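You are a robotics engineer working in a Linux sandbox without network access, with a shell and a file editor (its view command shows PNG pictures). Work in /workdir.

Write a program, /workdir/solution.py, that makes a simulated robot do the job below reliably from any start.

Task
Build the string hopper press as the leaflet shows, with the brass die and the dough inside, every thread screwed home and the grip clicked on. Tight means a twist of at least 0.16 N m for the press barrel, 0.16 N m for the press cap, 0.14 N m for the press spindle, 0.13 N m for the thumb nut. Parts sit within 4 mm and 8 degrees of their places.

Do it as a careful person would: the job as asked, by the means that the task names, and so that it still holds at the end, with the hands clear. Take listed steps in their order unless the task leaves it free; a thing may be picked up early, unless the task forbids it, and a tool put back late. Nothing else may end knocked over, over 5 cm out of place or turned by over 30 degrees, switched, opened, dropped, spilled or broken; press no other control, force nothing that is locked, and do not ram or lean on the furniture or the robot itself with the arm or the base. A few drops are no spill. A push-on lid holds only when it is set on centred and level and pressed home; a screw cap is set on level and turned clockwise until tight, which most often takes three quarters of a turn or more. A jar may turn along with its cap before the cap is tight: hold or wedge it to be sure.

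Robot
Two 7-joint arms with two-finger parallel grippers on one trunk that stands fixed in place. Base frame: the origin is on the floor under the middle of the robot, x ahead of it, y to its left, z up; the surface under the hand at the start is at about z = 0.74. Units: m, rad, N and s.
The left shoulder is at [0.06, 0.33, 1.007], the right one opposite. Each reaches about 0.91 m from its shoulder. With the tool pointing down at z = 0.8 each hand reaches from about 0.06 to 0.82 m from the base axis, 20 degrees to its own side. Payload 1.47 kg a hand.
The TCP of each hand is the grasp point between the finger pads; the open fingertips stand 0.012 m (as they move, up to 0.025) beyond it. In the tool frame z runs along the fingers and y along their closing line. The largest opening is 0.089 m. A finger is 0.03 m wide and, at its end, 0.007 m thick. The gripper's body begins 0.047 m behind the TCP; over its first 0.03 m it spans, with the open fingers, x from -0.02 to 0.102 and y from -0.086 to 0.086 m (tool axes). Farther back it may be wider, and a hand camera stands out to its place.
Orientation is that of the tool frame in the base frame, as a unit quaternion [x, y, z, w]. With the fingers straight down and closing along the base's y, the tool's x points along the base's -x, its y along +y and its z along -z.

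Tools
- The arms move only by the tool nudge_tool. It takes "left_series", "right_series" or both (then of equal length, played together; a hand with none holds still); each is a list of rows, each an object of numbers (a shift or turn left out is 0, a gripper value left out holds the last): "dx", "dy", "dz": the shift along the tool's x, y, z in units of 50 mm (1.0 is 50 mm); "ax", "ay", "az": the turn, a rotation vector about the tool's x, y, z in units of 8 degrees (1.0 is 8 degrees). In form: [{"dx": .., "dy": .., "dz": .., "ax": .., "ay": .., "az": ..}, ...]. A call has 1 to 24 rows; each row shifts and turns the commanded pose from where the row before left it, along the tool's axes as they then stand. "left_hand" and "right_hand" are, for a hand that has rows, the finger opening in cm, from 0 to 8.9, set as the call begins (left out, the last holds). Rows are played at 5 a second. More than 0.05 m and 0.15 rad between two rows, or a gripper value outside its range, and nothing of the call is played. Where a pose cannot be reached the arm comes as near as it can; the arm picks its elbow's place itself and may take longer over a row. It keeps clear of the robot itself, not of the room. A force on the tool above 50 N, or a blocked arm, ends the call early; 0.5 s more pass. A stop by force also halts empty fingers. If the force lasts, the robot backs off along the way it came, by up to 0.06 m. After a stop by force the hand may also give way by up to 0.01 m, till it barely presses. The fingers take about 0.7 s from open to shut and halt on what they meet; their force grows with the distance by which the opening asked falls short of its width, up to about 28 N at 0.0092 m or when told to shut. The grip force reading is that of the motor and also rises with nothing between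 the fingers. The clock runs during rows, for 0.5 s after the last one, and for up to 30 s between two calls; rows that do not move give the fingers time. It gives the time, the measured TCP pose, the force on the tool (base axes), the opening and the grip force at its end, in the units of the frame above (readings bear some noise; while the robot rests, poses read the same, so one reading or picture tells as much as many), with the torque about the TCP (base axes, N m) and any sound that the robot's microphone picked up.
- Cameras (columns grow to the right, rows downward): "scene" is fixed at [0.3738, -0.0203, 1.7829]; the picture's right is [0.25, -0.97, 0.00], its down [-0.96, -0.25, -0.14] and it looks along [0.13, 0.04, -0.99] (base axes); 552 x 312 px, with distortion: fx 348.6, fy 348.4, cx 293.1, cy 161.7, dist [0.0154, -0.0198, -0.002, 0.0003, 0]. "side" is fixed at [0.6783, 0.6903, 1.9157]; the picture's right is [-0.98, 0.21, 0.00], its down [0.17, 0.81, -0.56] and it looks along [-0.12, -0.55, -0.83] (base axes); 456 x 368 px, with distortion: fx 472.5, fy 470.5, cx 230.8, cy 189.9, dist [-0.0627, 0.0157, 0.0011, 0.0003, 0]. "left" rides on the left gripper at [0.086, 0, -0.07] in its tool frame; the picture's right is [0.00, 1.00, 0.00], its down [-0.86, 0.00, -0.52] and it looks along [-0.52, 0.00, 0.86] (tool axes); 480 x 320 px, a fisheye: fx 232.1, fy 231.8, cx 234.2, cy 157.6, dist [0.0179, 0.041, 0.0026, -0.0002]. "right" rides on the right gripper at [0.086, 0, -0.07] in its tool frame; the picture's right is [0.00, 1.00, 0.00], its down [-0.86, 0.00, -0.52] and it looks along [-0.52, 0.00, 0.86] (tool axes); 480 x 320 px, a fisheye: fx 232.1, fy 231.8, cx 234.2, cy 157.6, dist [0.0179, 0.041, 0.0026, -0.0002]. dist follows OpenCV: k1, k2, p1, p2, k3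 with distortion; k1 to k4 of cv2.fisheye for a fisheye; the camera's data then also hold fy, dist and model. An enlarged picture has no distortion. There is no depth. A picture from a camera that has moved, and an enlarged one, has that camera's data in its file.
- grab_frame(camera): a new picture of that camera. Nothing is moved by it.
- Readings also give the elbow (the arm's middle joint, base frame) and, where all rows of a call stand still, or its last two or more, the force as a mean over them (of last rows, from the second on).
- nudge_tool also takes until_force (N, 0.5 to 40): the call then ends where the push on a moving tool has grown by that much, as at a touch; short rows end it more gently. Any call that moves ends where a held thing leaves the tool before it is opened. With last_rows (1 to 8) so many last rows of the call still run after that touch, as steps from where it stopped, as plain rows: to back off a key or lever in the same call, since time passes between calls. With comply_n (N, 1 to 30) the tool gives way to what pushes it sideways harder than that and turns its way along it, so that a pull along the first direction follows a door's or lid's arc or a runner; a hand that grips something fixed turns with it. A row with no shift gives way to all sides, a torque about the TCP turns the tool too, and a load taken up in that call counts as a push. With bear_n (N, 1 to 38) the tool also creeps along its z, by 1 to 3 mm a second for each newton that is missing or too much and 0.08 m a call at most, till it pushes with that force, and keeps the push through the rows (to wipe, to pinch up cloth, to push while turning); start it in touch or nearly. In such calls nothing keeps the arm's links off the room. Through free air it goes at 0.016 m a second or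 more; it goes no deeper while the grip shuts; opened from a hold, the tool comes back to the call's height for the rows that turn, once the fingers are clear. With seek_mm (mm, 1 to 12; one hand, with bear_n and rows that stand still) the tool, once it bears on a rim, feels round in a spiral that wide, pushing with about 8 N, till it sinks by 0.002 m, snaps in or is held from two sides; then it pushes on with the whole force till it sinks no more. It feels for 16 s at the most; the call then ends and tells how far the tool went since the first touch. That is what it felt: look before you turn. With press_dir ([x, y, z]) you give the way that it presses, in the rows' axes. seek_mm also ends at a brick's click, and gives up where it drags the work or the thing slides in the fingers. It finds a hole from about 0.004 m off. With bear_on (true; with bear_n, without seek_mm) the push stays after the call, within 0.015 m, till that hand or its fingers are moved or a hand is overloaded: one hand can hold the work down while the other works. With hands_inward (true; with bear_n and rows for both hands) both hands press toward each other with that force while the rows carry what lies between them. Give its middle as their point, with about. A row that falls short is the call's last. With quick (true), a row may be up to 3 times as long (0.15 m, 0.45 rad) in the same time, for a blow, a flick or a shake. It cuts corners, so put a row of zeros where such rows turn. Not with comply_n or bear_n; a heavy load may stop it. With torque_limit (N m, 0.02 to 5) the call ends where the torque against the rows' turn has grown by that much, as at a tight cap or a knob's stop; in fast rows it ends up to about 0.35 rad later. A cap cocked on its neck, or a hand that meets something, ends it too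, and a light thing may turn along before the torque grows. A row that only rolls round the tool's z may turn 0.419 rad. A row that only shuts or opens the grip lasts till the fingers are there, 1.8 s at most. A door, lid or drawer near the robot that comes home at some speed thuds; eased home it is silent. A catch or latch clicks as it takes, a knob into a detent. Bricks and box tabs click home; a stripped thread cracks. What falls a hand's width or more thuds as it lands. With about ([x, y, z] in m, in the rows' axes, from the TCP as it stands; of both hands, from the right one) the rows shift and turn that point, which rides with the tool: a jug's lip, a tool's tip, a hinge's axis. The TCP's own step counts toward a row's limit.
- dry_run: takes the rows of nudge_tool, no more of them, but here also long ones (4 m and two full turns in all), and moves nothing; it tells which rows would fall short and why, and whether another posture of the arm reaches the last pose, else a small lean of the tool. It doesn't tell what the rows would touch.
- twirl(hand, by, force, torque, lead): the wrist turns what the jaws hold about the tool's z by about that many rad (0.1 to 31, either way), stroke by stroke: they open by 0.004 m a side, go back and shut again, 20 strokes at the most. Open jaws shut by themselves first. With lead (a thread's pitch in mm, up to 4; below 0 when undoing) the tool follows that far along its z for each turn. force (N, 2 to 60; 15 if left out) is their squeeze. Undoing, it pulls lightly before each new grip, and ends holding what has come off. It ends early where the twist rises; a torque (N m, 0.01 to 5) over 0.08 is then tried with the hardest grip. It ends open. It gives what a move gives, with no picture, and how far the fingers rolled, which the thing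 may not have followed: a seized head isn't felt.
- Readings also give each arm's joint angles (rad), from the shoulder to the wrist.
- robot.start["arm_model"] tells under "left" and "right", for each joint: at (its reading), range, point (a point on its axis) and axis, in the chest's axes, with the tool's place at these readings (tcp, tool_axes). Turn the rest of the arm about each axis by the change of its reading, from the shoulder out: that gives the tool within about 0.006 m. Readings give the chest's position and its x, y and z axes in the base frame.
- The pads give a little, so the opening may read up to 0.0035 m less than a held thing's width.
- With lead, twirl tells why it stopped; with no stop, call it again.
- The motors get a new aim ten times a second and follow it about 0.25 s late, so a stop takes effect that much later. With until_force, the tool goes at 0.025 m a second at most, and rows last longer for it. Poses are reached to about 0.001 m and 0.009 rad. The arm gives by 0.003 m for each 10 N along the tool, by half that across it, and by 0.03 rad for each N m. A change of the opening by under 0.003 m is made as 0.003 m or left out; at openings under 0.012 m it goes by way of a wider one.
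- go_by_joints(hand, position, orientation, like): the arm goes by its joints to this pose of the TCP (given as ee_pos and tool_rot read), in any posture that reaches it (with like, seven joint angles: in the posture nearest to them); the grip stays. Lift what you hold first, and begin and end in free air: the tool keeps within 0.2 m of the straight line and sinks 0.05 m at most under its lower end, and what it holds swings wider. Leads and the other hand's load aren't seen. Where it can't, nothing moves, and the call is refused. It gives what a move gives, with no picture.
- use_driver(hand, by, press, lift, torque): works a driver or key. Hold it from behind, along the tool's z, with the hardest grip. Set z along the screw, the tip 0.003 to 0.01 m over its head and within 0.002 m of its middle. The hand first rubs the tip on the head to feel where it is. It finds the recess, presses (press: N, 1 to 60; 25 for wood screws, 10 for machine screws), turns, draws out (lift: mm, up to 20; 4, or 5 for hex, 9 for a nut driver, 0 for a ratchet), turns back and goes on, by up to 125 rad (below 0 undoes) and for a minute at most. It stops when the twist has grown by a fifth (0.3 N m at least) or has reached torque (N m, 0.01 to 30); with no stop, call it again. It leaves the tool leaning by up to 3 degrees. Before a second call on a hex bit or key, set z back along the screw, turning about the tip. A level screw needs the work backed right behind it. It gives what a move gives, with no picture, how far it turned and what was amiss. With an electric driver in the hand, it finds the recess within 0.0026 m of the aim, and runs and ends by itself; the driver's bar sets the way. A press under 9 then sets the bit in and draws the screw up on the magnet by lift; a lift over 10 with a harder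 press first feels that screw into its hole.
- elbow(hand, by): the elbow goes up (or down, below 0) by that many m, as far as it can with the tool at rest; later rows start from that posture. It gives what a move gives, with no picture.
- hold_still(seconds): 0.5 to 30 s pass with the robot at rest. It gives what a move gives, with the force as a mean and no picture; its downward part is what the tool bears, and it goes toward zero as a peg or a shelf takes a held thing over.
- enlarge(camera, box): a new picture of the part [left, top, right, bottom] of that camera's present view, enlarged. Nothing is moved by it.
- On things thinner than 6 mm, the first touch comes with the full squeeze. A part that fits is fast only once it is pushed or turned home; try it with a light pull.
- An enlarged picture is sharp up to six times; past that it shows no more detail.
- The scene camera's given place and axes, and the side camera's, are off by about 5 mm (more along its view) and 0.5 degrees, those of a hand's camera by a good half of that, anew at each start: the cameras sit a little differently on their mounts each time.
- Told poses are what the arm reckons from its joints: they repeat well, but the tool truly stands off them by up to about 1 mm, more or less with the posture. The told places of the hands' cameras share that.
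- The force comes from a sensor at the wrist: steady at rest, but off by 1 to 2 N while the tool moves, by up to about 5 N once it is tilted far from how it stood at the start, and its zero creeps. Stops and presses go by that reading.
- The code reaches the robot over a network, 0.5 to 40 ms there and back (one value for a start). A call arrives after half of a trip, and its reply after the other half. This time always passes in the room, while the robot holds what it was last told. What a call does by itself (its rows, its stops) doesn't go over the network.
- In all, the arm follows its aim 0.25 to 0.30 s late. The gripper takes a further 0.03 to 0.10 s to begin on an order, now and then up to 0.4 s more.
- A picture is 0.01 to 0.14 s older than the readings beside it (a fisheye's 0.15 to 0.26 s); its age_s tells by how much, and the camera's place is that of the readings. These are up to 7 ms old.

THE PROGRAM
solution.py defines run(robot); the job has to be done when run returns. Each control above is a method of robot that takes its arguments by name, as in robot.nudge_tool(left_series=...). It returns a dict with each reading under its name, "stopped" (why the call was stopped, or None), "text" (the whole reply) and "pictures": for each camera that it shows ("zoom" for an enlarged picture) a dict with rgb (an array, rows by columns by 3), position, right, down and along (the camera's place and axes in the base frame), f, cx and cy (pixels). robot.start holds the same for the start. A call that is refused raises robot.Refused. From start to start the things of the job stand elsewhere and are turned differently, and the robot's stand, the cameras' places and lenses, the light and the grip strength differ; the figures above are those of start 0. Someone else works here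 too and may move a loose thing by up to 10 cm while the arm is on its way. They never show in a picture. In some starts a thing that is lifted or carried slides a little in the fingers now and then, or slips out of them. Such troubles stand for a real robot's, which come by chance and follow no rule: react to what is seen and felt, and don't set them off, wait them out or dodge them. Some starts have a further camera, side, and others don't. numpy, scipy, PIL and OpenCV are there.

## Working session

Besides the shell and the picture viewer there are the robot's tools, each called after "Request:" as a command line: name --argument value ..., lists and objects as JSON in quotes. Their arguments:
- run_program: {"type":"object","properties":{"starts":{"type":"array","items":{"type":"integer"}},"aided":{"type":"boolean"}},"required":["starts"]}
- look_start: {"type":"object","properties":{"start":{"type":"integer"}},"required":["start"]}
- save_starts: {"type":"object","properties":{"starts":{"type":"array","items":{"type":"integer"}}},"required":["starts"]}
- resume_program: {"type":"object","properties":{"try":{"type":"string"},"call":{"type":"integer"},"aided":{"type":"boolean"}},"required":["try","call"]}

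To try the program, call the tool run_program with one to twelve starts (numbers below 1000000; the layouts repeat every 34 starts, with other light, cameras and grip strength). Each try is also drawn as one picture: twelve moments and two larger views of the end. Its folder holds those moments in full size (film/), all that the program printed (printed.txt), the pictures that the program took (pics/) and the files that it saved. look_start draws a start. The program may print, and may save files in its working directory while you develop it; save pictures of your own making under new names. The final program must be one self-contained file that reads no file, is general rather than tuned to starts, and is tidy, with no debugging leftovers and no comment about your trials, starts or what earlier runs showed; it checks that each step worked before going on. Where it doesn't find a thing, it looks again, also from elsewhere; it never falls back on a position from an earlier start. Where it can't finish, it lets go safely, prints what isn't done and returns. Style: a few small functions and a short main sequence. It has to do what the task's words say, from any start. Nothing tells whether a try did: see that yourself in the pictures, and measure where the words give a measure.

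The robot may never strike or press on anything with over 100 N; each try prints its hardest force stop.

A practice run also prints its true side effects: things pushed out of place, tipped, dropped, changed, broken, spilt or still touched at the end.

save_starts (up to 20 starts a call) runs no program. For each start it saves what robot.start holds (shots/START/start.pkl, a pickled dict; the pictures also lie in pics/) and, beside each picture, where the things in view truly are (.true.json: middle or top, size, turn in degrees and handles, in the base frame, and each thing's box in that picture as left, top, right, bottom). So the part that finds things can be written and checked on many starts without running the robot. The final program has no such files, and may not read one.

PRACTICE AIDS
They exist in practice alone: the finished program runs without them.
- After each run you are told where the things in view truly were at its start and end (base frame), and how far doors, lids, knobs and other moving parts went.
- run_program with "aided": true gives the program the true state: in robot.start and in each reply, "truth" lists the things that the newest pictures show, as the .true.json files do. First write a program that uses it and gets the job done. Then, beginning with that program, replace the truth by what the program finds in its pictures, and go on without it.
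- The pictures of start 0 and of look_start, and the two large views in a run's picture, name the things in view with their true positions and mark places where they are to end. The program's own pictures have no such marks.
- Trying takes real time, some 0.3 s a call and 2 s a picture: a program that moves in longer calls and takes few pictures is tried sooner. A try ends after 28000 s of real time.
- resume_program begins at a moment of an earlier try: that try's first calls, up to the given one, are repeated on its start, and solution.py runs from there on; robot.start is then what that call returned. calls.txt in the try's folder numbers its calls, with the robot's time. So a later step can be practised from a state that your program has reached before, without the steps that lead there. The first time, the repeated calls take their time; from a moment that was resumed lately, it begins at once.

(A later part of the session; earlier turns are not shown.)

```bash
    """Slides the stand, which is too heavy to lift, as far as it takes to work on it from above."""
    stand = cell.places[STAND][:3, 3]
    shifts = np.array(list(itertools.product(np.arange(-0.15, 0.05, 0.005), np.arange(-0.15, 0.15, 0.005), [0])))
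    beyond = np.max([norm((stand + shifts - arm.shoulder) * (X + Y)) - reach
                     for arm, reach in zip(cell.arms, (0.67, 0.635))], axis=0)
    paths = stand + shifts[:, None] * np.linspace(0, 1, 16)[:, None] + 5 * MM * Z
    room = distance_to(cell.all_but(TABLE, BOARD, STAND, LEGS), paths, 0.1)
    overhang = BOARD.distance(apply(inverse(cell.places[BOARD]), stand + shifts)[:, None] * (X + Y) + circle(0.065, 0, 0.03))
    free = (room.min(axis=1) >= min(0.088, room[0, 0] - MM)) & (overhang.max(axis=1) < MM)
    shift = shifts[np.argmin(np.where(free, 8 * np.maximum(beyond, 0), 9) + norm(shifts))]
    if norm(shift) > 0.02 and cell.mounted == [STAND, LEGS]:
        arm = pick(cell, STAND)
        try:
            arm.line(shifted(arm.tool, shift), step=0.008)
        finally:
            cell.places[LEGS] = pose([*arm.held[:2, 3], stand[2]])
            release(arm)
            cell.places[STAND] = cell.places[LEGS]
        inspect(arm, STAND)
        cell.places[LEGS] = cell.places[STAND]


def from_above(cell, part, grip, width):
    """The arm and the hold, turned about the part's axis, with which the part is best reached from above."""
    grips, opening = spins(24) @ grip, min(width + 0.012, WIDE)
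    for arm in sorted(cell.arms, key=lambda arm: norm(arm.tool[:3, 3] - cell.places[part][:3, 3])):
        arm.other.park()
        tools = cell.places[part] @ grips
        cost, k = choose(arm, tools, np.abs(arm.solve(tools)[0][:, 6]) / 2, width, opening, cell.all_but(part))
        if np.isfinite(cost):
            return arm, Hold(part, grips[k], width, opening)
    raise Trouble(f"the {part.name} is out of reach")


def screw(cell, part):
    """Turns the part till it is tight. Gives the arm that did so."""
    band = part.bands[0]
    height = max(band.low + 1.5, band.high - 22) * MM + fingertip(2 * band.radius * MM)
    arm, hold = from_above(cell, part, pose(height * Z, frame(-Z, X)), 2 * band.radius * MM)
    approach(arm, hold)
    start = arm.tool
    for _ in range(4):
        text = cell.call("twirl", hand=arm.name, by=20, force=20, torque=part.twist, lead=part.pitch)["text"]
        if "stopped" in text:
            break
    cell.places[part] = shifted(cell.places[part], (arm.tool - start)[2, 3] * Z)
    arm.line(backed(arm.tool, STANDOFF), step=0.015)
    if "rose to the torque" not in text:
        raise Trouble(f"the {part.name} does not get tight")
    return arm


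def click(cell, part):
    """Presses the part down with shut fingers till it is heard to snap. Gives the arm that did so."""
    arm, hold = from_above(cell, part, pose((part.hull[:, 2].max() + 0.008 + fingertip(0)) * Z, frame(-Z, X)), 0)
    above = cell.places[part] @ hold.grip
    arm.stay(opening=0)
    come_to(arm, backed(above, STANDOFF))
    arm.line(above, step=0.012)
    for force in (14, 24, 36):
        if "snap" not in cell.heard:
            arm.line(shifted(above, -0.03 * Z), step=0.002, until_force=force)
            arm.line(above, step=0.005)
    arm.line(backed(above, STANDOFF), step=0.015)
    if "snap" not in cell.heard:
        raise Trouble(f"the {part.name} does not click")
    return arm


# ---------------------------------------------------------------- the job

def place(cell, part):
    """Gets the part from wherever it lies to its seat on the press."""
    if part not in cell.places:
        cell.places[part] = seat(cell, part, part.seat)
    arm = cell.arms_for(cell.places[part][:3, 3])[0]
    for _ in range(6):
        inspect(arm, part)
        if is_at(cell, part, (part.seat + part.home) / 2, 3 + (part.seat - part.home) / 2):
            return
        arm = pick(cell, part)
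        goal = plan_seat(arm)
        set_down(arm) if goal is None else set_on(arm, goal)
    raise Trouble(f"the {part.name} does not stay in place")


def mount(cell, part):
    """Does one step of the leaflet and checks it."""
    bring_near(cell)
    if part is GRIP:
        inspect(cell.arms[1], CRANK)
    place(cell, part)
    if part.pitch or part is GRIP:
        cell.places[part] = pose(cell.places[part][:3, 3], frame(Z, cell.places[part][:3, 0]))
        inspect((screw if part.pitch else click)(cell, part), part)
        if not is_at(cell, part, part.home, 2.5):
            raise Trouble(f"the {part.name} is not home")
    if part is not CRANK:
        cell.places[part] = pose(cell.places[part][:3, 3], frame(Z, cell.places[part][:3, 0]))
    cell.mounted.append(part)


def clear_hands(cell):
    """Sets down what the hands hold and parks them."""
    for arm in cell.arms:
        if np.abs(arm.joints - PARKED).max() > 0.3:
            if arm.load and arm.opening > arm.load.width - 6 * MM:
                arm.line(shifted(arm.tool, 0.03 * Z), step=0.012)
                set_down(arm)
            elif arm.tool[2, 3] < 1.05:
                arm.load = None
                arm.line(backed(arm.tool, 0.04), step=0.015)
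            arm.load = None
            arm.park()


def persist(cell, step, *arguments):
    """Does a step; after a mishap, clears the hands, looks round and does it again."""
    for attempt in range(6):
        try:
            if attempt:
                clear_hands(cell)
                if step is not set_up:
                    survey(cell)
            return step(cell, *arguments)
        except (Trouble, cell.robot.Refused) as trouble:
            print(f"Trouble: {trouble}")
    raise Trouble("too many mishaps")


def run(robot):
    cell = Cell(robot)
    try:
        persist(cell, set_up)
        for part in PARTS:
            persist(cell, mount, part)
    except Trouble:
        print("Not done:", ", ".join(part.name for part in PARTS if part not in cell.mounted))
    persist(cell, clear_hands)
E
cat > dev/hook.py <<'E'


# ---- dev hooks
import pickle, time, traceback, os
np.set_printoptions(precision=1, suppress=True, linewidth=200)
_CELL=[None]; _REC=[]; _LOG=open('log.txt','w')
def log(*a):
    print(f"[{_CELL[0].reading['t']:.0f}s #{_CELL[0].n}]",*a,file=_LOG,flush=True)
_print=print
def print(*a,**k):
    if 'file' not in k and _CELL[0]: log('PRINT',*a); a=(f"[{_CELL[0].reading['t']:.0f}s #{_CELL[0].n}]",*a)
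    _print(*a,**k)
_ci=Cell.__init__
def _init(s,r): s.n=0; s.truth={}; _CELL[0]=s; _ci(s,r)
Cell.__init__=_init
_cc=Cell.call
def _call(s,c,**a):
    s.n+=1
    try: r=_cc(s,c,**a)
    except s.robot.Refused as e: log('refused',c,str(e)[:150]); raise
    for t in r.get('truth',[]): s.truth[t['name']]=t
    if r.get('stopped'): log('  stop',c,r['stopped'][:110])
    x=[l for l in r['text'].splitlines() if 'heard' in l or (c=='twirl' and ('rolled' in l or 'stopped' in l))]
    if x: log('  ',x)
    if c=='enlarge': s.last=r['pictures']['zoom']['rgb']
    return r
Cell.call=_call
_look=Arm.look; _RGB={}
def _l(s,*a):
    v=_look(s,*a); _RGB[id(v.colours)]=(s.cell.last,s.cell.n,v.colours); return v
Arm.look=_l
def _d(w): return f"{w[:3,3]*1000} tilt {angle_between(w[:3,2],Z)/DEG:.1f} yaw {np.arctan2(w[1,0],w[0,0])/DEG:.0f}"
def _keep(tag,thing,guess,where,score,views):
    _REC.append(dict(tag=tag,n=_CELL[0].n,thing=thing.name,guess=guess,where=where,score=score,
      places={t.name:w for t,w in views[0].places.items()},
      views=[dict(jpg=cv2.imencode('.png',_RGB[id(v.colours)][0])[1],corr=v.lens.correction,board=v.lens.board_colour,told=v.told,focus=v.focus,centre=v.centre,tool=v.hand[1],opening=round(2000*v.hand[0].solids[0].high[1]*-1)) for v in views]))
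_fit=fit; _depth=[0]
def fit(thing,where,views,*a,**k):
    s,w=_fit(thing,where,views,*a,**k); who=traceback.extract_stack(limit=2)[0].name
    if who in ('approach','measure_load','measure_press','calibrate'):
        log(f'  fit {who} {thing.name} {s:.2f} moved',(apply(w,thing.middle)-apply(where,thing.middle))*1000,'turned',where[:3,:3]@turn_between(where,w)/DEG); _keep(who,thing,where,w,s,views)
    return s,w
_cand=candidates
def candidates(thing,views,places,count,expected=()):
    c=_cand(thing,views,places,count,expected)
    if len(expected):
        b=max(c,key=first); log('  seen',thing.name,[round(float(x[0]),2) for x in c],_d(b[2]),'moved',(apply(b[2],thing.middle)-apply(expected[0],thing.middle))*1000); _keep('inspect',thing,expected[0],b[2],b[0],views)
    return c
def _wrap(name,show=None):
    f=globals()[name]
    def g(*a,**k):
        t=time.process_time(); 
        if not show: log(name,*[x.name for x in a if hasattr(x,'name')])
        r=f(*a,**k)
        if show: log(name,*[x.name for x in a if hasattr(x,'name')],show(r,*a),f'cpu {time.process_time()-t:.0f}')
        return r
    globals()[name]=g
def _h(r,arm,part):
    if r[1] is None: return 'none'
    g=r[1].grip; t=arm.cell.places[part]@g
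    return f"cost {r[0]:.1f} w {r[1].width*1000:.0f}/{r[1].opening*1000:.0f} lean {angle_between(t[:3,2],-Z)/DEG:.0f} slant {angle_between(g[:3,2],-Z)/DEG:.0f} tip {apply(g,fingertip(r[1].width)*Z)*1000}"
for n in ('mount','set_down','set_on','screw','click','survey','clear_hands'): _wrap(n)
_wrap('plan_hold',_h); _wrap('plan_rest',lambda r,a:_d(r)); _wrap('plan_seat',lambda r,a:None if r is None else _d(r))
_wrap('lower',lambda r,a,g:f"{r} off {(a.held-g)[:3,3]*1000} force {a.read('contact_force')}")
_wrap('grasp',lambda r,a,h:f"w {a.opening*1000:.1f} f {a.read('grip_force')}")
_wrap('recognise',lambda r,*a:{t.name:np.round(apply(w,t.middle)*1000).tolist() for t,w in r.items()})
_run=run
def run(robot):
    try: _run(robot)
    finally:
        pickle.dump(_REC,open('rec.pkl','wb')); log('end',[t.name for t in _CELL[0].mounted][2:])
E
python - <<'E'
s=open('/workdir/dev/off.py').read()
s=s.replace("s['centre'],{hand_shape(round(s['opening']/MM))[0]:s['tool']})","s['centre'],(hand_shape(round(s['opening']/MM))[0],s['tool']),PL)")
s=s.replace("V=[]\n","V=[]; PL={}\n")
s=s.replace("v.silhouette(*next(iter(v.blockers.items())))","v.silhouette(*v.hand)")
a=s.index("def prepared")
s=s[:a]+'''def prepared(r):
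    V,T,S,lenses=load(r); P=V[0].places; P[STAND]=P[LEGS]=find_stand(V[:3]); P.update(find_furniture(V[:3]))
    for arm in lenses: _,P[STAND]=fit(STAND,P[STAND],[v for v in V if v.tag=='calib' and v.arm==arm],12*MM,(20,1,0.05,0.01),True)
    P[BOARD]=P[SOCKET]=fit(BOARD,P[BOARD],V[:3],0.01,(30,.01,.01,10))[1]
    return V,T,P,lenses
'''
open('/workdir/dev/off.py','w').write(s)
E
cat > dev/t_plan.py <<'E'
import sys; sys.path.insert(0,'/workdir/dev')
from off import *
np.set_printoptions(precision=0)
ALL=pickle.load(open('dev/fits.pkl','rb'))
for r in [x for x in RUNS if x[-2:] in sys.argv[1:]]:
    V,T,P,lenses=prepared(r); cell=Cell(FakeRobot(int(r[-2:])%34)); cell.places=P
    for a in cell.arms:
        cell.reading[a.name+'_joint angles']=PARKED; t=a.forward(PARKED[None])[0][0]; cell.reading[a.name+'_ee_pos']=t[:3,3]; cell.reading[a.name+'_tool_rot']=Rotation.from_matrix(t[:3,:3]).as_quat()
    for part in PARTS: P[part]=ALL[r[-2:],part.name][0]
    P[STAR_DIE]=pose([*T['steel star die']['centre'][:2],BOARD_TOP])
    print('--',r[-2:],[ (k.name,k.solids[0].low*1000,k.solids[0].high*1000) for k in P if k.name=='napkin'])
    for part in (STAND,*PARTS):
        arm=cell.arms_for(P[part][:3,3])[0]; t=time.time()
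        if part is DOUGH and P[part][:3, 2] @ (unit(arm.shoulder - P[part][:3, 3]) * (X + Y) / 2 + Z) < 0: P[part]=flipped(part,P[part])
        cost,h=plan_hold(arm,part); s=f"{part.name[-5:]:6}{arm.name[0]} t{angle_between(P[part][:3,2],Z)/DEG:.0f} "
        if h:
            g=h.grip; w=P[part]@g
            s+=f"cost {cost:.1f} w {h.width*1000:.0f}/{h.opening*1000:.0f} lean {angle_between(w[:3,2],-Z)/DEG:.0f} slant {angle_between(g[:3,2],-Z)/DEG:.0f} tip {apply(g,fingertip(h.width)*Z)*1000} {time.time()-t:.0f}s"
            if part is not STAND:
                P.pop(part); arm.load=h; t=time.time(); q=plan_seat(arm)
                s+=' seat' if q is not None else f' REST {angle_between(plan_rest(arm)[:3,2],Z)/DEG:.0f}'; arm.load=None
        print(s,flush=True)
        if part is STAND: P[STAND]=P[LEGS]=pose([min(P[STAND][0,3],max(0.6,P[BOARD][0,3]-0.085)),P[STAND][1,3]/2-0.01,0.75])
        else: P[part]=seats(cell,part)[0][2 if part is CRANK else 0]@pose((part.home-part.sunk)*MM*Z)
E
export OMP_NUM_THREADS=1 OPENBLAS_NUM_THREADS=1; timeout 500 python dev/t_plan.py 41 2>&1 | tail -20
```

```text
-- 41 [('napkin', array([ 535., -575.,    0.]), array([ 705., -445.,   45.]))]
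stand l t0 cost 1.7 w 49/61 lean 0 slant 0 tip [ 0.  0. 81.] 2s
s die l t0 cost 1.4 w 48/60 lean 0 slant 0 tip [-0.  0.  7.] 4s seat
arrel l t0 cost 0.5 w 49/61 lean 0 slant 0 tip [ 0.  0. 32.] 10s seat
dough l t0 cost 0.6 w 40/52 lean 0 slant 0 tip [ 0.  0. 22.] 5s seat
iston l t0 cost 0.9 w 14/26 lean 0 slant 0 tip [ 0. -0. 10.] 3s seat
cap   r t0 cost 0.7 w 24/36 lean 0 slant 0 tip [ 0.  0. 18.] 5s seat
indle r t73 cost 3.4 w 24/36 lean 28 slant 45 tip [-0.  4. 33.] 3s seat
crank l t17 cost 3.7 w 21/33 lean 15 slant 15 tip [-4.  0.  7.] 2s seat
b nut r t178 cost 12.9 w 22/34 lean 29 slant 150 tip [ 5. -8.  7.] 3s REST 155
grip  r t87 cost 4.1 w 22/34 lean 12 slant 75 tip [ 0. -5. 16.] 3s seat
```

```bash
cd /workdir && wc -l src/*.py dev/*.py && cat src/00_head.py src/10_shapes.py src/15_things.py
```

```text
    94 src/00_head.py
   133 src/10_shapes.py
   105 src/15_things.py
   185 src/20_vision.py
   128 src/25_find.py
   234 src/30_arm.py
   153 src/40_plan.py
   391 src/50_job.py
    90 dev/base.py
    39 dev/collect.py
     2 dev/e.py
    16 dev/e1.py
    12 dev/e2.py
    32 dev/e3.py
    29 dev/e4.py
    32 dev/e5.py
    11 dev/e6.py
     6 dev/e7.py
    71 dev/hook.py
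    36 dev/kin.py
    46 dev/lib0.py
    13 dev/montage.py
    46 dev/off.py
    47 dev/shape.py
     7 dev/showdata.py
    19 dev/t.py
    12 dev/t2.py
    25 dev/t3.py
    10 dev/t4.py
     7 dev/t5.py
    16 dev/t_close.py
    24 dev/t_plan.py
    10 dev/t_survey.py
    14 dev/truth.py
  2095 total
"""Builds the string hopper press.

The hand cameras find each thing by fitting its known shape to their pictures. The heavy stand is
slid into reach of both arms. Each part is picked (and set down again if it needs turning over),
measured in the fingers, set on by feel, screwed or clicked home, and checked by sight.
"""
import itertools
import re
from dataclasses import dataclass, field, replace
from functools import cache, cached_property
from operator import itemgetter
from typing import NamedTuple

import cv2
import numpy as np
from scipy import ndimage
from scipy.spatial.transform import Rotation

MM = 0.001
DEG = np.pi / 180
X, Y, Z = np.eye(3)
TABLE_TOP, BOARD_TOP = 0.74, 0.75
first = itemgetter(0)


class Trouble(Exception):
    """A step that did not work."""


# ---------------------------------------------------------------- poses (4 x 4 matrices, or stacks of them)

def norm(vectors):
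    return np.sqrt(np.einsum("...i,...i", vectors, vectors))


def unit(vectors):
    return vectors / (norm(vectors)[..., None] + 1e-12)


def turn(vectors):
    return Rotation.from_rotvec(vectors).as_matrix()


def pose(place=(0, 0, 0), axes=np.eye(3)):
    result = np.zeros(np.broadcast_shapes(np.shape(place)[:-1], np.shape(axes)[:-2]) + (4, 4))
    result[..., :3, :3], result[..., :3, 3], result[..., 3, 3] = axes, place, 1
    return result


def frame(z, x=(0.8, 0.6, 0.01)):
    """Axes with this z and, as nearly as can be, this x."""
    y = unit(np.cross(z, x))
    return np.column_stack([np.cross(y, unit(z)), y, unit(z)])


def heading(angles):
    return np.stack([np.cos(angles), np.sin(angles), np.zeros_like(angles)], axis=-1)


def spins(count):
    """Turns about z, evenly spaced."""
    return pose(axes=turn(np.arange(count)[:, None] * Z * 2 * np.pi / count))


def apply(matrix, points):
    if matrix.ndim == 2:
        return points @ matrix[:3, :3].T + matrix[:3, 3]
    return points @ matrix[..., :3, :3].swapaxes(-1, -2) + matrix[..., None, :3, 3]


def inverse(matrix):
    return np.linalg.inv(matrix)


def shifted(matrix, shift):
    return pose(shift) @ matrix


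def turned(matrix, vector, about):
    return pose(about, turn(vector)) @ shifted(matrix, -about)


def angle_between(a, b):
    return np.arccos(np.clip(np.sum(unit(a) * unit(b), axis=-1), -1, 1))


def turn_between(a, b):
    """The rotation vector, in the axes of pose a, that leads to pose b."""
    return Rotation.from_matrix(a[..., :3, :3].swapaxes(-1, -2) @ b[..., :3, :3]).as_rotvec()


def spaced(a, b, step):
    """Points from a to b, at most step apart."""
    return np.linspace(a, b, int(np.ceil(np.linalg.norm(np.subtract(b, a)) / step)) + 1)


# ---------------------------------------------------------------- shapes (sizes given in mm)

def circle(radius, height, step):
    count = int(2 * np.pi * radius / step) + 1
    return radius * heading(np.arange(count) * 2 * np.pi / count) + height * Z


def straight_edge(a, b, step):
    points = spaced(a, b, step)
    return (points[1:] + points[:-1]) / 2, unit(np.diff(points, axis=0)), np.full(len(points) - 1, True)


class Lathed:
    """A solid of revolution; its profile lists (radius, height) from the bottom round to the top."""

    def __init__(self, *profile, at=(0, 0, 0)):
        self.profile, self.centre = np.array(profile) * MM, np.array(at) * MM
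        self.faces = list(zip(self.profile, self.profile[1:]))
        self.hulls = [self.centre + np.vstack([circle(r, z, r / 5 + 1e-6) for r, z in face]) for face in self.faces]
        section = np.zeros(np.int32(np.max(profile, axis=0)[::-1] * 5 + 200), np.uint8)
        cv2.fillPoly(section, [np.int32(np.array(profile) * 40 + [0, 800])], 1, shift=3)
        outside, inside = ndimage.distance_transform_edt(1 - section), ndimage.distance_transform_edt(section)
        self.table = (outside - np.maximum(inside - 1, 0)) * 0.2 * MM

    def distance(self, points):
        local = (points - self.centre) * 5000
        row, column = local[..., 2] + 100.5, norm(local[..., :2]) + 0.5
        i, j = np.clip(row, 0, len(self.table) - 1), np.minimum(column, self.table.shape[1] - 1)
        return self.table[i.astype(int), j.astype(int)] + np.hypot(row - i, column - j) / 5000

    def skin(self, step):
        return self.centre + np.vstack([circle(r, z, step) for a, b in self.faces for r, z in spaced(a, b, step)[1:]])

    def edges(self, eye, step):
        """Points on the rims and on the outline as seen from eye, the edge's direction there, and
        whether it is sharp."""
        eye = eye - self.centre
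        for (before, (r, z)), (_, after) in zip(self.faces, self.faces[1:] + self.faces[:1]):
            if r > 0:
                ring, bend = circle(r, z, step), angle_between((r, z) - before, after - (r, z))
                yield self.centre + ring, unit(np.cross(Z, ring)), np.full(len(ring), bend > 0.6)
        for (r0, z0), (r1, z1) in self.faces:
            reach = (z1 - z0) * np.hypot(eye[0], eye[1])
            lean = (z1 - z0) * r0 + (r1 - r0) * (eye[2] - z0)
            if abs(lean) < reach:
                for out in heading(np.arctan2(eye[1], eye[0]) + np.array([-1, 1]) * np.arccos(lean / reach)):
                    yield straight_edge(self.centre + r0 * out + z0 * Z, self.centre + r1 * out + z1 * Z, step)


class Block:
    """A box that spans these ranges."""

    def __init__(self, x, y, z):
        self.low, self.high = np.sort([x, y, z]).T * MM
        self.hulls = [np.array(list(itertools.product(*zip(self.low, self.high))))]

    def distance(self, points):
        beyond = np.maximum(self.low - points, points - self.high)
        return norm(np.maximum(beyond, 0)) + np.minimum(beyond.max(axis=-1), 0)

    def skin(self, step):
        points = np.array(list(itertools.product(*(spaced(a, b, step) for a, b in zip(self.low, self.high)))))
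        return points[self.distance(points) > -1e-6]

    def edges(self, eye, step):
        for a, b in itertools.combinations(self.hulls[0], 2):
            if np.sum(a != b) == 1:
                yield straight_edge(a, b, step)


@dataclass(eq=False)
class Thing:
    """A rigid shape. Its marks are shapes that only lend it edges; its leans are the ways it may
    rest, as turns (degrees) about its x and y; it looks the same in so many turns about z (0: all)."""
    name: str
    stuff: str
    solids: list
    marks: list = ()
    leans: list = ((0, 0),)
    folds: int = 0

    @cached_property
    def hull(self):
        return np.vstack([hull for solid in self.solids for hull in solid.hulls])

    @cached_property
    def hull_starts(self):
        return np.cumsum([len(hull) for solid in self.solids for hull in solid.hulls])[:-1]

    @cached_property
    def middle(self):
        return (self.hull.min(axis=0) + self.hull.max(axis=0)) / 2

    @cached_property
    def radius(self):
        return norm(self.hull - self.middle).max()

    @cached_property
    def skin(self):
        return np.vstack([solid.skin(self.radius / 4) for solid in self.solids])

    @cached_property
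    def attitudes(self):
        """The axes with which it may rest."""
        turns = spins(4 * round(self.radius / 0.005))[:, :3, :3]
        return np.vstack([turns[:None if self.folds == 1 or lean[0] % 180 else 1] @ turn(np.array([*lean, 0]) * DEG)
                          for lean in self.leans])

    def distance(self, points):
        return np.min([solid.distance(points) for solid in self.solids], axis=0)

    def edges(self, eye, step):
        edges = (edge for shape in (*self.solids, *self.marks) for edge in shape.edges(eye, step))
        return map(np.concatenate, zip(*edges))

    def resting(self, axes, place):
        """The pose with these axes in which it rests on that place."""
        lowest = np.min(self.hull @ axes[..., 2, :, None], axis=-2)
        return pose(place - (axes @ self.middle) * (X + Y) - lowest * Z, axes)


def distance_to(things, points, limit=0.06):
    """How far the points are from the nearest of these things (a dict of poses), up to a limit."""
    result = np.full(points.shape[:-1], limit)
    low, high = points.reshape(-1, 3).min(axis=0, initial=9), points.reshape(-1, 3).max(axis=0, initial=-9)
    for thing, where in things.items():
        middle, reach = apply(where, thing.middle), thing.radius + limit
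        if norm(middle - np.clip(middle, low, high)) < reach:
            near = norm(points - middle) < reach
            result[near] = np.minimum(result[near], thing.distance(apply(inverse(where), points[near])))
    return result


# ---------------------------------------------------------------- the things of the job (mm, upright)

class Band(NamedTuple):
    """A cylinder at which a part can be pinched; it may stand off the part's origin along x, and be
    pinched along x instead of y."""
    radius: float
    low: float
    high: float
    x: float = 0
    lengthwise: bool = False


@dataclass(eq=False)
class Part(Thing):
    """A part that goes onto another. Its underside meets the press at the height entry over the stand's
    foot, is lowered in the fingers to sunk, comes to rest at seat and ends at home. Meanwhile the
    fingers have to stay above its own height free. A thread is done up with so much twist (N m)."""
    bands: list = ()
    onto: Thing = None
    entry: float = 0
    sunk: float = 0
    seat: float = 0
    home: float = 0
    free: float = -4
    pitch: float = 0
    twist: float = 0


def tilts(*degrees):
    return [(angle, 0) for angle in degrees]


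TABLE = Thing("table", "wood", [Block((-2000, 2000), (-2000, 2000), (-40, 0))])
BOARD = Thing("board", "wood", [Block((-150, 150), (-300, 300), (0, 10))])
SOCKET = Thing("board's socket", "wood", [Lathed((6.5, 0), (22, 0), (22, 24), (6.5, 24), (6.5, 0), at=(85, -150, 10))])
LEAFLET = Thing("leaflet", "pale", [Block((0, 100), (-212, 212), (0, 305))])
STAND = Part("stand", "iron", [
    Lathed((0, 0), (80, 0), (80, 6.3), (0, 6.3)),
    Lathed((20.3, 67), (40, 67), (40, 80), (24.3, 80), (24.3, 92), (20.3, 92), (20.3, 67))],
    bands=[Band(24.3, 80, 92)])
LEGS = Thing("stand's legs", "iron", [Lathed((0, 6), (75, 6), (75, 48), (46, 77), (0, 77))])
STAR_DIE = Thing("star die", "pale", [Lathed((0, 0), (19, 0), (19, 6.3), (23.7, 6.3), (23.7, 14), (0, 14))])

DIE = Part("brass die", "brass", STAR_DIE.solids,
           leans=tilts(0, 25, 50, 90, 155, 180), bands=[Band(23.8, 6.3, 14), Band(19, 0, 6)],
           onto=STAND, entry=92, sunk=86, seat=86, home=86, free=6)
BARREL = Part("barrel", "brass", [
    Lathed((24.6, 0), (28.5, 0), (28.5, 18.8), (24.4, 25.2), (24.4, 85), (21.2, 85), (21.2, 20), (24.6, 20), (24.6, 0))],
    leans=tilts(0, 94, 180), bands=[Band(24.4, 26, 85), Band(28.6, 0, 18)],
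    onto=DIE, entry=100, sunk=84.5, seat=84.5, home=80, pitch=1.5, twist=0.23)
DOUGH = Part("dough", "pale", [Lathed((0, 0), (17, 0), (19.8, 3), (19.8, 41), (17, 44), (0, 44))],
             leans=tilts(0, 20, 90), bands=[Band(19.8, 3, 41)],
             onto=BARREL, entry=165, sunk=145, seat=100, home=100, free=20)
PISTON = Part("piston", "brass", [Lathed((0, 0), (20.5, 0), (20.5, 5.7), (6.9, 5.7), (6.9, 19.4), (0, 19.4))],
              leans=tilts(0, 25, 50, 133, 180), bands=[Band(7, 6, 19.4), Band(20.5, 0, 5.7)],
              onto=BARREL, entry=165, sunk=157, seat=144, home=144, free=8)
CAP = Part("cap", "brass", [
    Lathed((24.6, 0), (28, 0), (28, 17), (13.4, 17), (12, 19.8), (12, 33.6), (5.1, 33.6), (5.1, 12), (24.6, 12), (24.6, 0))],
    leans=tilts(0, 25, 45, 90, 135, 180), bands=[Band(11.8, 19.5, 33), Band(28.6, 0, 17)],
    onto=BARREL, entry=165, sunk=159, seat=159, home=153, pitch=2, twist=0.23)
SPINDLE = Part("spindle", "pale", [
    Lathed((0, 1), (5.7, 1), (5.7, 40), (11.8, 40), (11.8, 52), (0, 52)), Block((-4.5, 4.5), (-4.5, 4.5), (52, 63.3)),
    Lathed((0, 63.3), (2.7, 63.3), (2.7, 74.3), (0, 74.3))],
    leans=tilts(80, 66, 105, 0), folds=4, bands=[Band(12.2, 40, 52), Band(5.7, 1, 40)],
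    onto=CAP, entry=187, sunk=177, seat=177, home=165, free=10, pitch=3, twist=0.21)
PIN = 58
CRANK = Part("crank", "brass", [
    Lathed((0, 0), (10.4, 0), (10.4, 12), (0, 12)), Block((9, 50), (-5.2, 5.2), (0, 8)),
    Lathed((0, 0), (9.4, 0), (9.4, 8), (3.8, 8), (3.8, 23), (0, 23), at=(PIN, 0, 0))],
    marks=[Block((-5.2, 5.2), (-5.2, 5.2), (11, 12))],
    leans=[*tilts(0, 25, -25, 45, -45, 90, -90), (0, 15), (0, -15), (0, 35), (0, -35), (180, -12)], folds=1,
    bands=[Band(10.4, 0, 12), Band(38.9, 0, 8, x=28.5, lengthwise=True)],
    onto=SPINDLE, entry=240.5, sunk=217, seat=217, home=217, free=0)
NUT = Part("thumb nut", "brass", [
    Lathed((0, 10), (3.2, 10), (3.2, 0.3), (10, 0.3), (10.8, 2), (10.8, 11.5), (7.6, 17.3), (0, 17.3))],
    leans=tilts(0, 25, 90, 155, 180), bands=[Band(10.8, 1, 11.5)],
    onto=SPINDLE, entry=240.5, sunk=235, seat=235, home=229, pitch=1, twist=0.19)
GRIP = Part("grip", "red", [Lathed((0, 16), (4.2, 16), (4.2, 1), (9.4, 1), (10.4, 7), (11.1, 25.4), (9.3, 33), (0, 33))],
            leans=tilts(0, 70, 88, 110, 180), bands=[Band(11.2, 8, 27)],
            onto=CRANK, entry=241, sunk=228, seat=226, home=225, free=0)
PARTS = (DIE, BARREL, DOUGH, PISTON, CAP, SPINDLE, CRANK, NUT, GRIP)


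def fingertip(opening):
    """How far the fingertips stand beyond the TCP."""
    return np.sqrt(0.055**2 - (opening / 2 - 0.0089)**2) - 0.030


@cache
def hand_shape(opening):
    """The gripper at an opening in whole mm, in the tool's frame, and the points that stand for it."""
    tip, half = fingertip(opening * MM) / MM, opening / 2
    fingers, bulk = [], [Block((-22, 22), (-52, 52), (-80, -44))]
    for side in (-1, 1):
        fingers += [Block((-15.5, 15.5), (side * half, side * (half + 7)), (tip - 10, tip)),
                    Block((-15.5, 15.5), (side * half, side * (half + 13)), (tip - 38, tip - 10))]
        bulk += [Block((-16, 16), (side * (half + 6), side * (half + 22)), (tip - 52, tip - 38)),
                 Block((-8, 8), (side * (half + 15), side * (55 + 0.35 * opening)), (-75, -30))]
    behind = [Block((-58, 37), (-45, 45), (-150, -80)), Block((40, 104), (-20, 20), (-105, -50))]
    fine = np.vstack([block.skin(5.3 * MM) for block in fingers])
    coarse = np.vstack([block.skin(17 * MM) for block in bulk + behind])
    margins = np.r_[np.zeros(len(fine)), np.full(len(coarse), 5 * MM)]
    return Thing("hand", "iron", fingers + bulk), np.vstack([fine, coarse]), margins
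```

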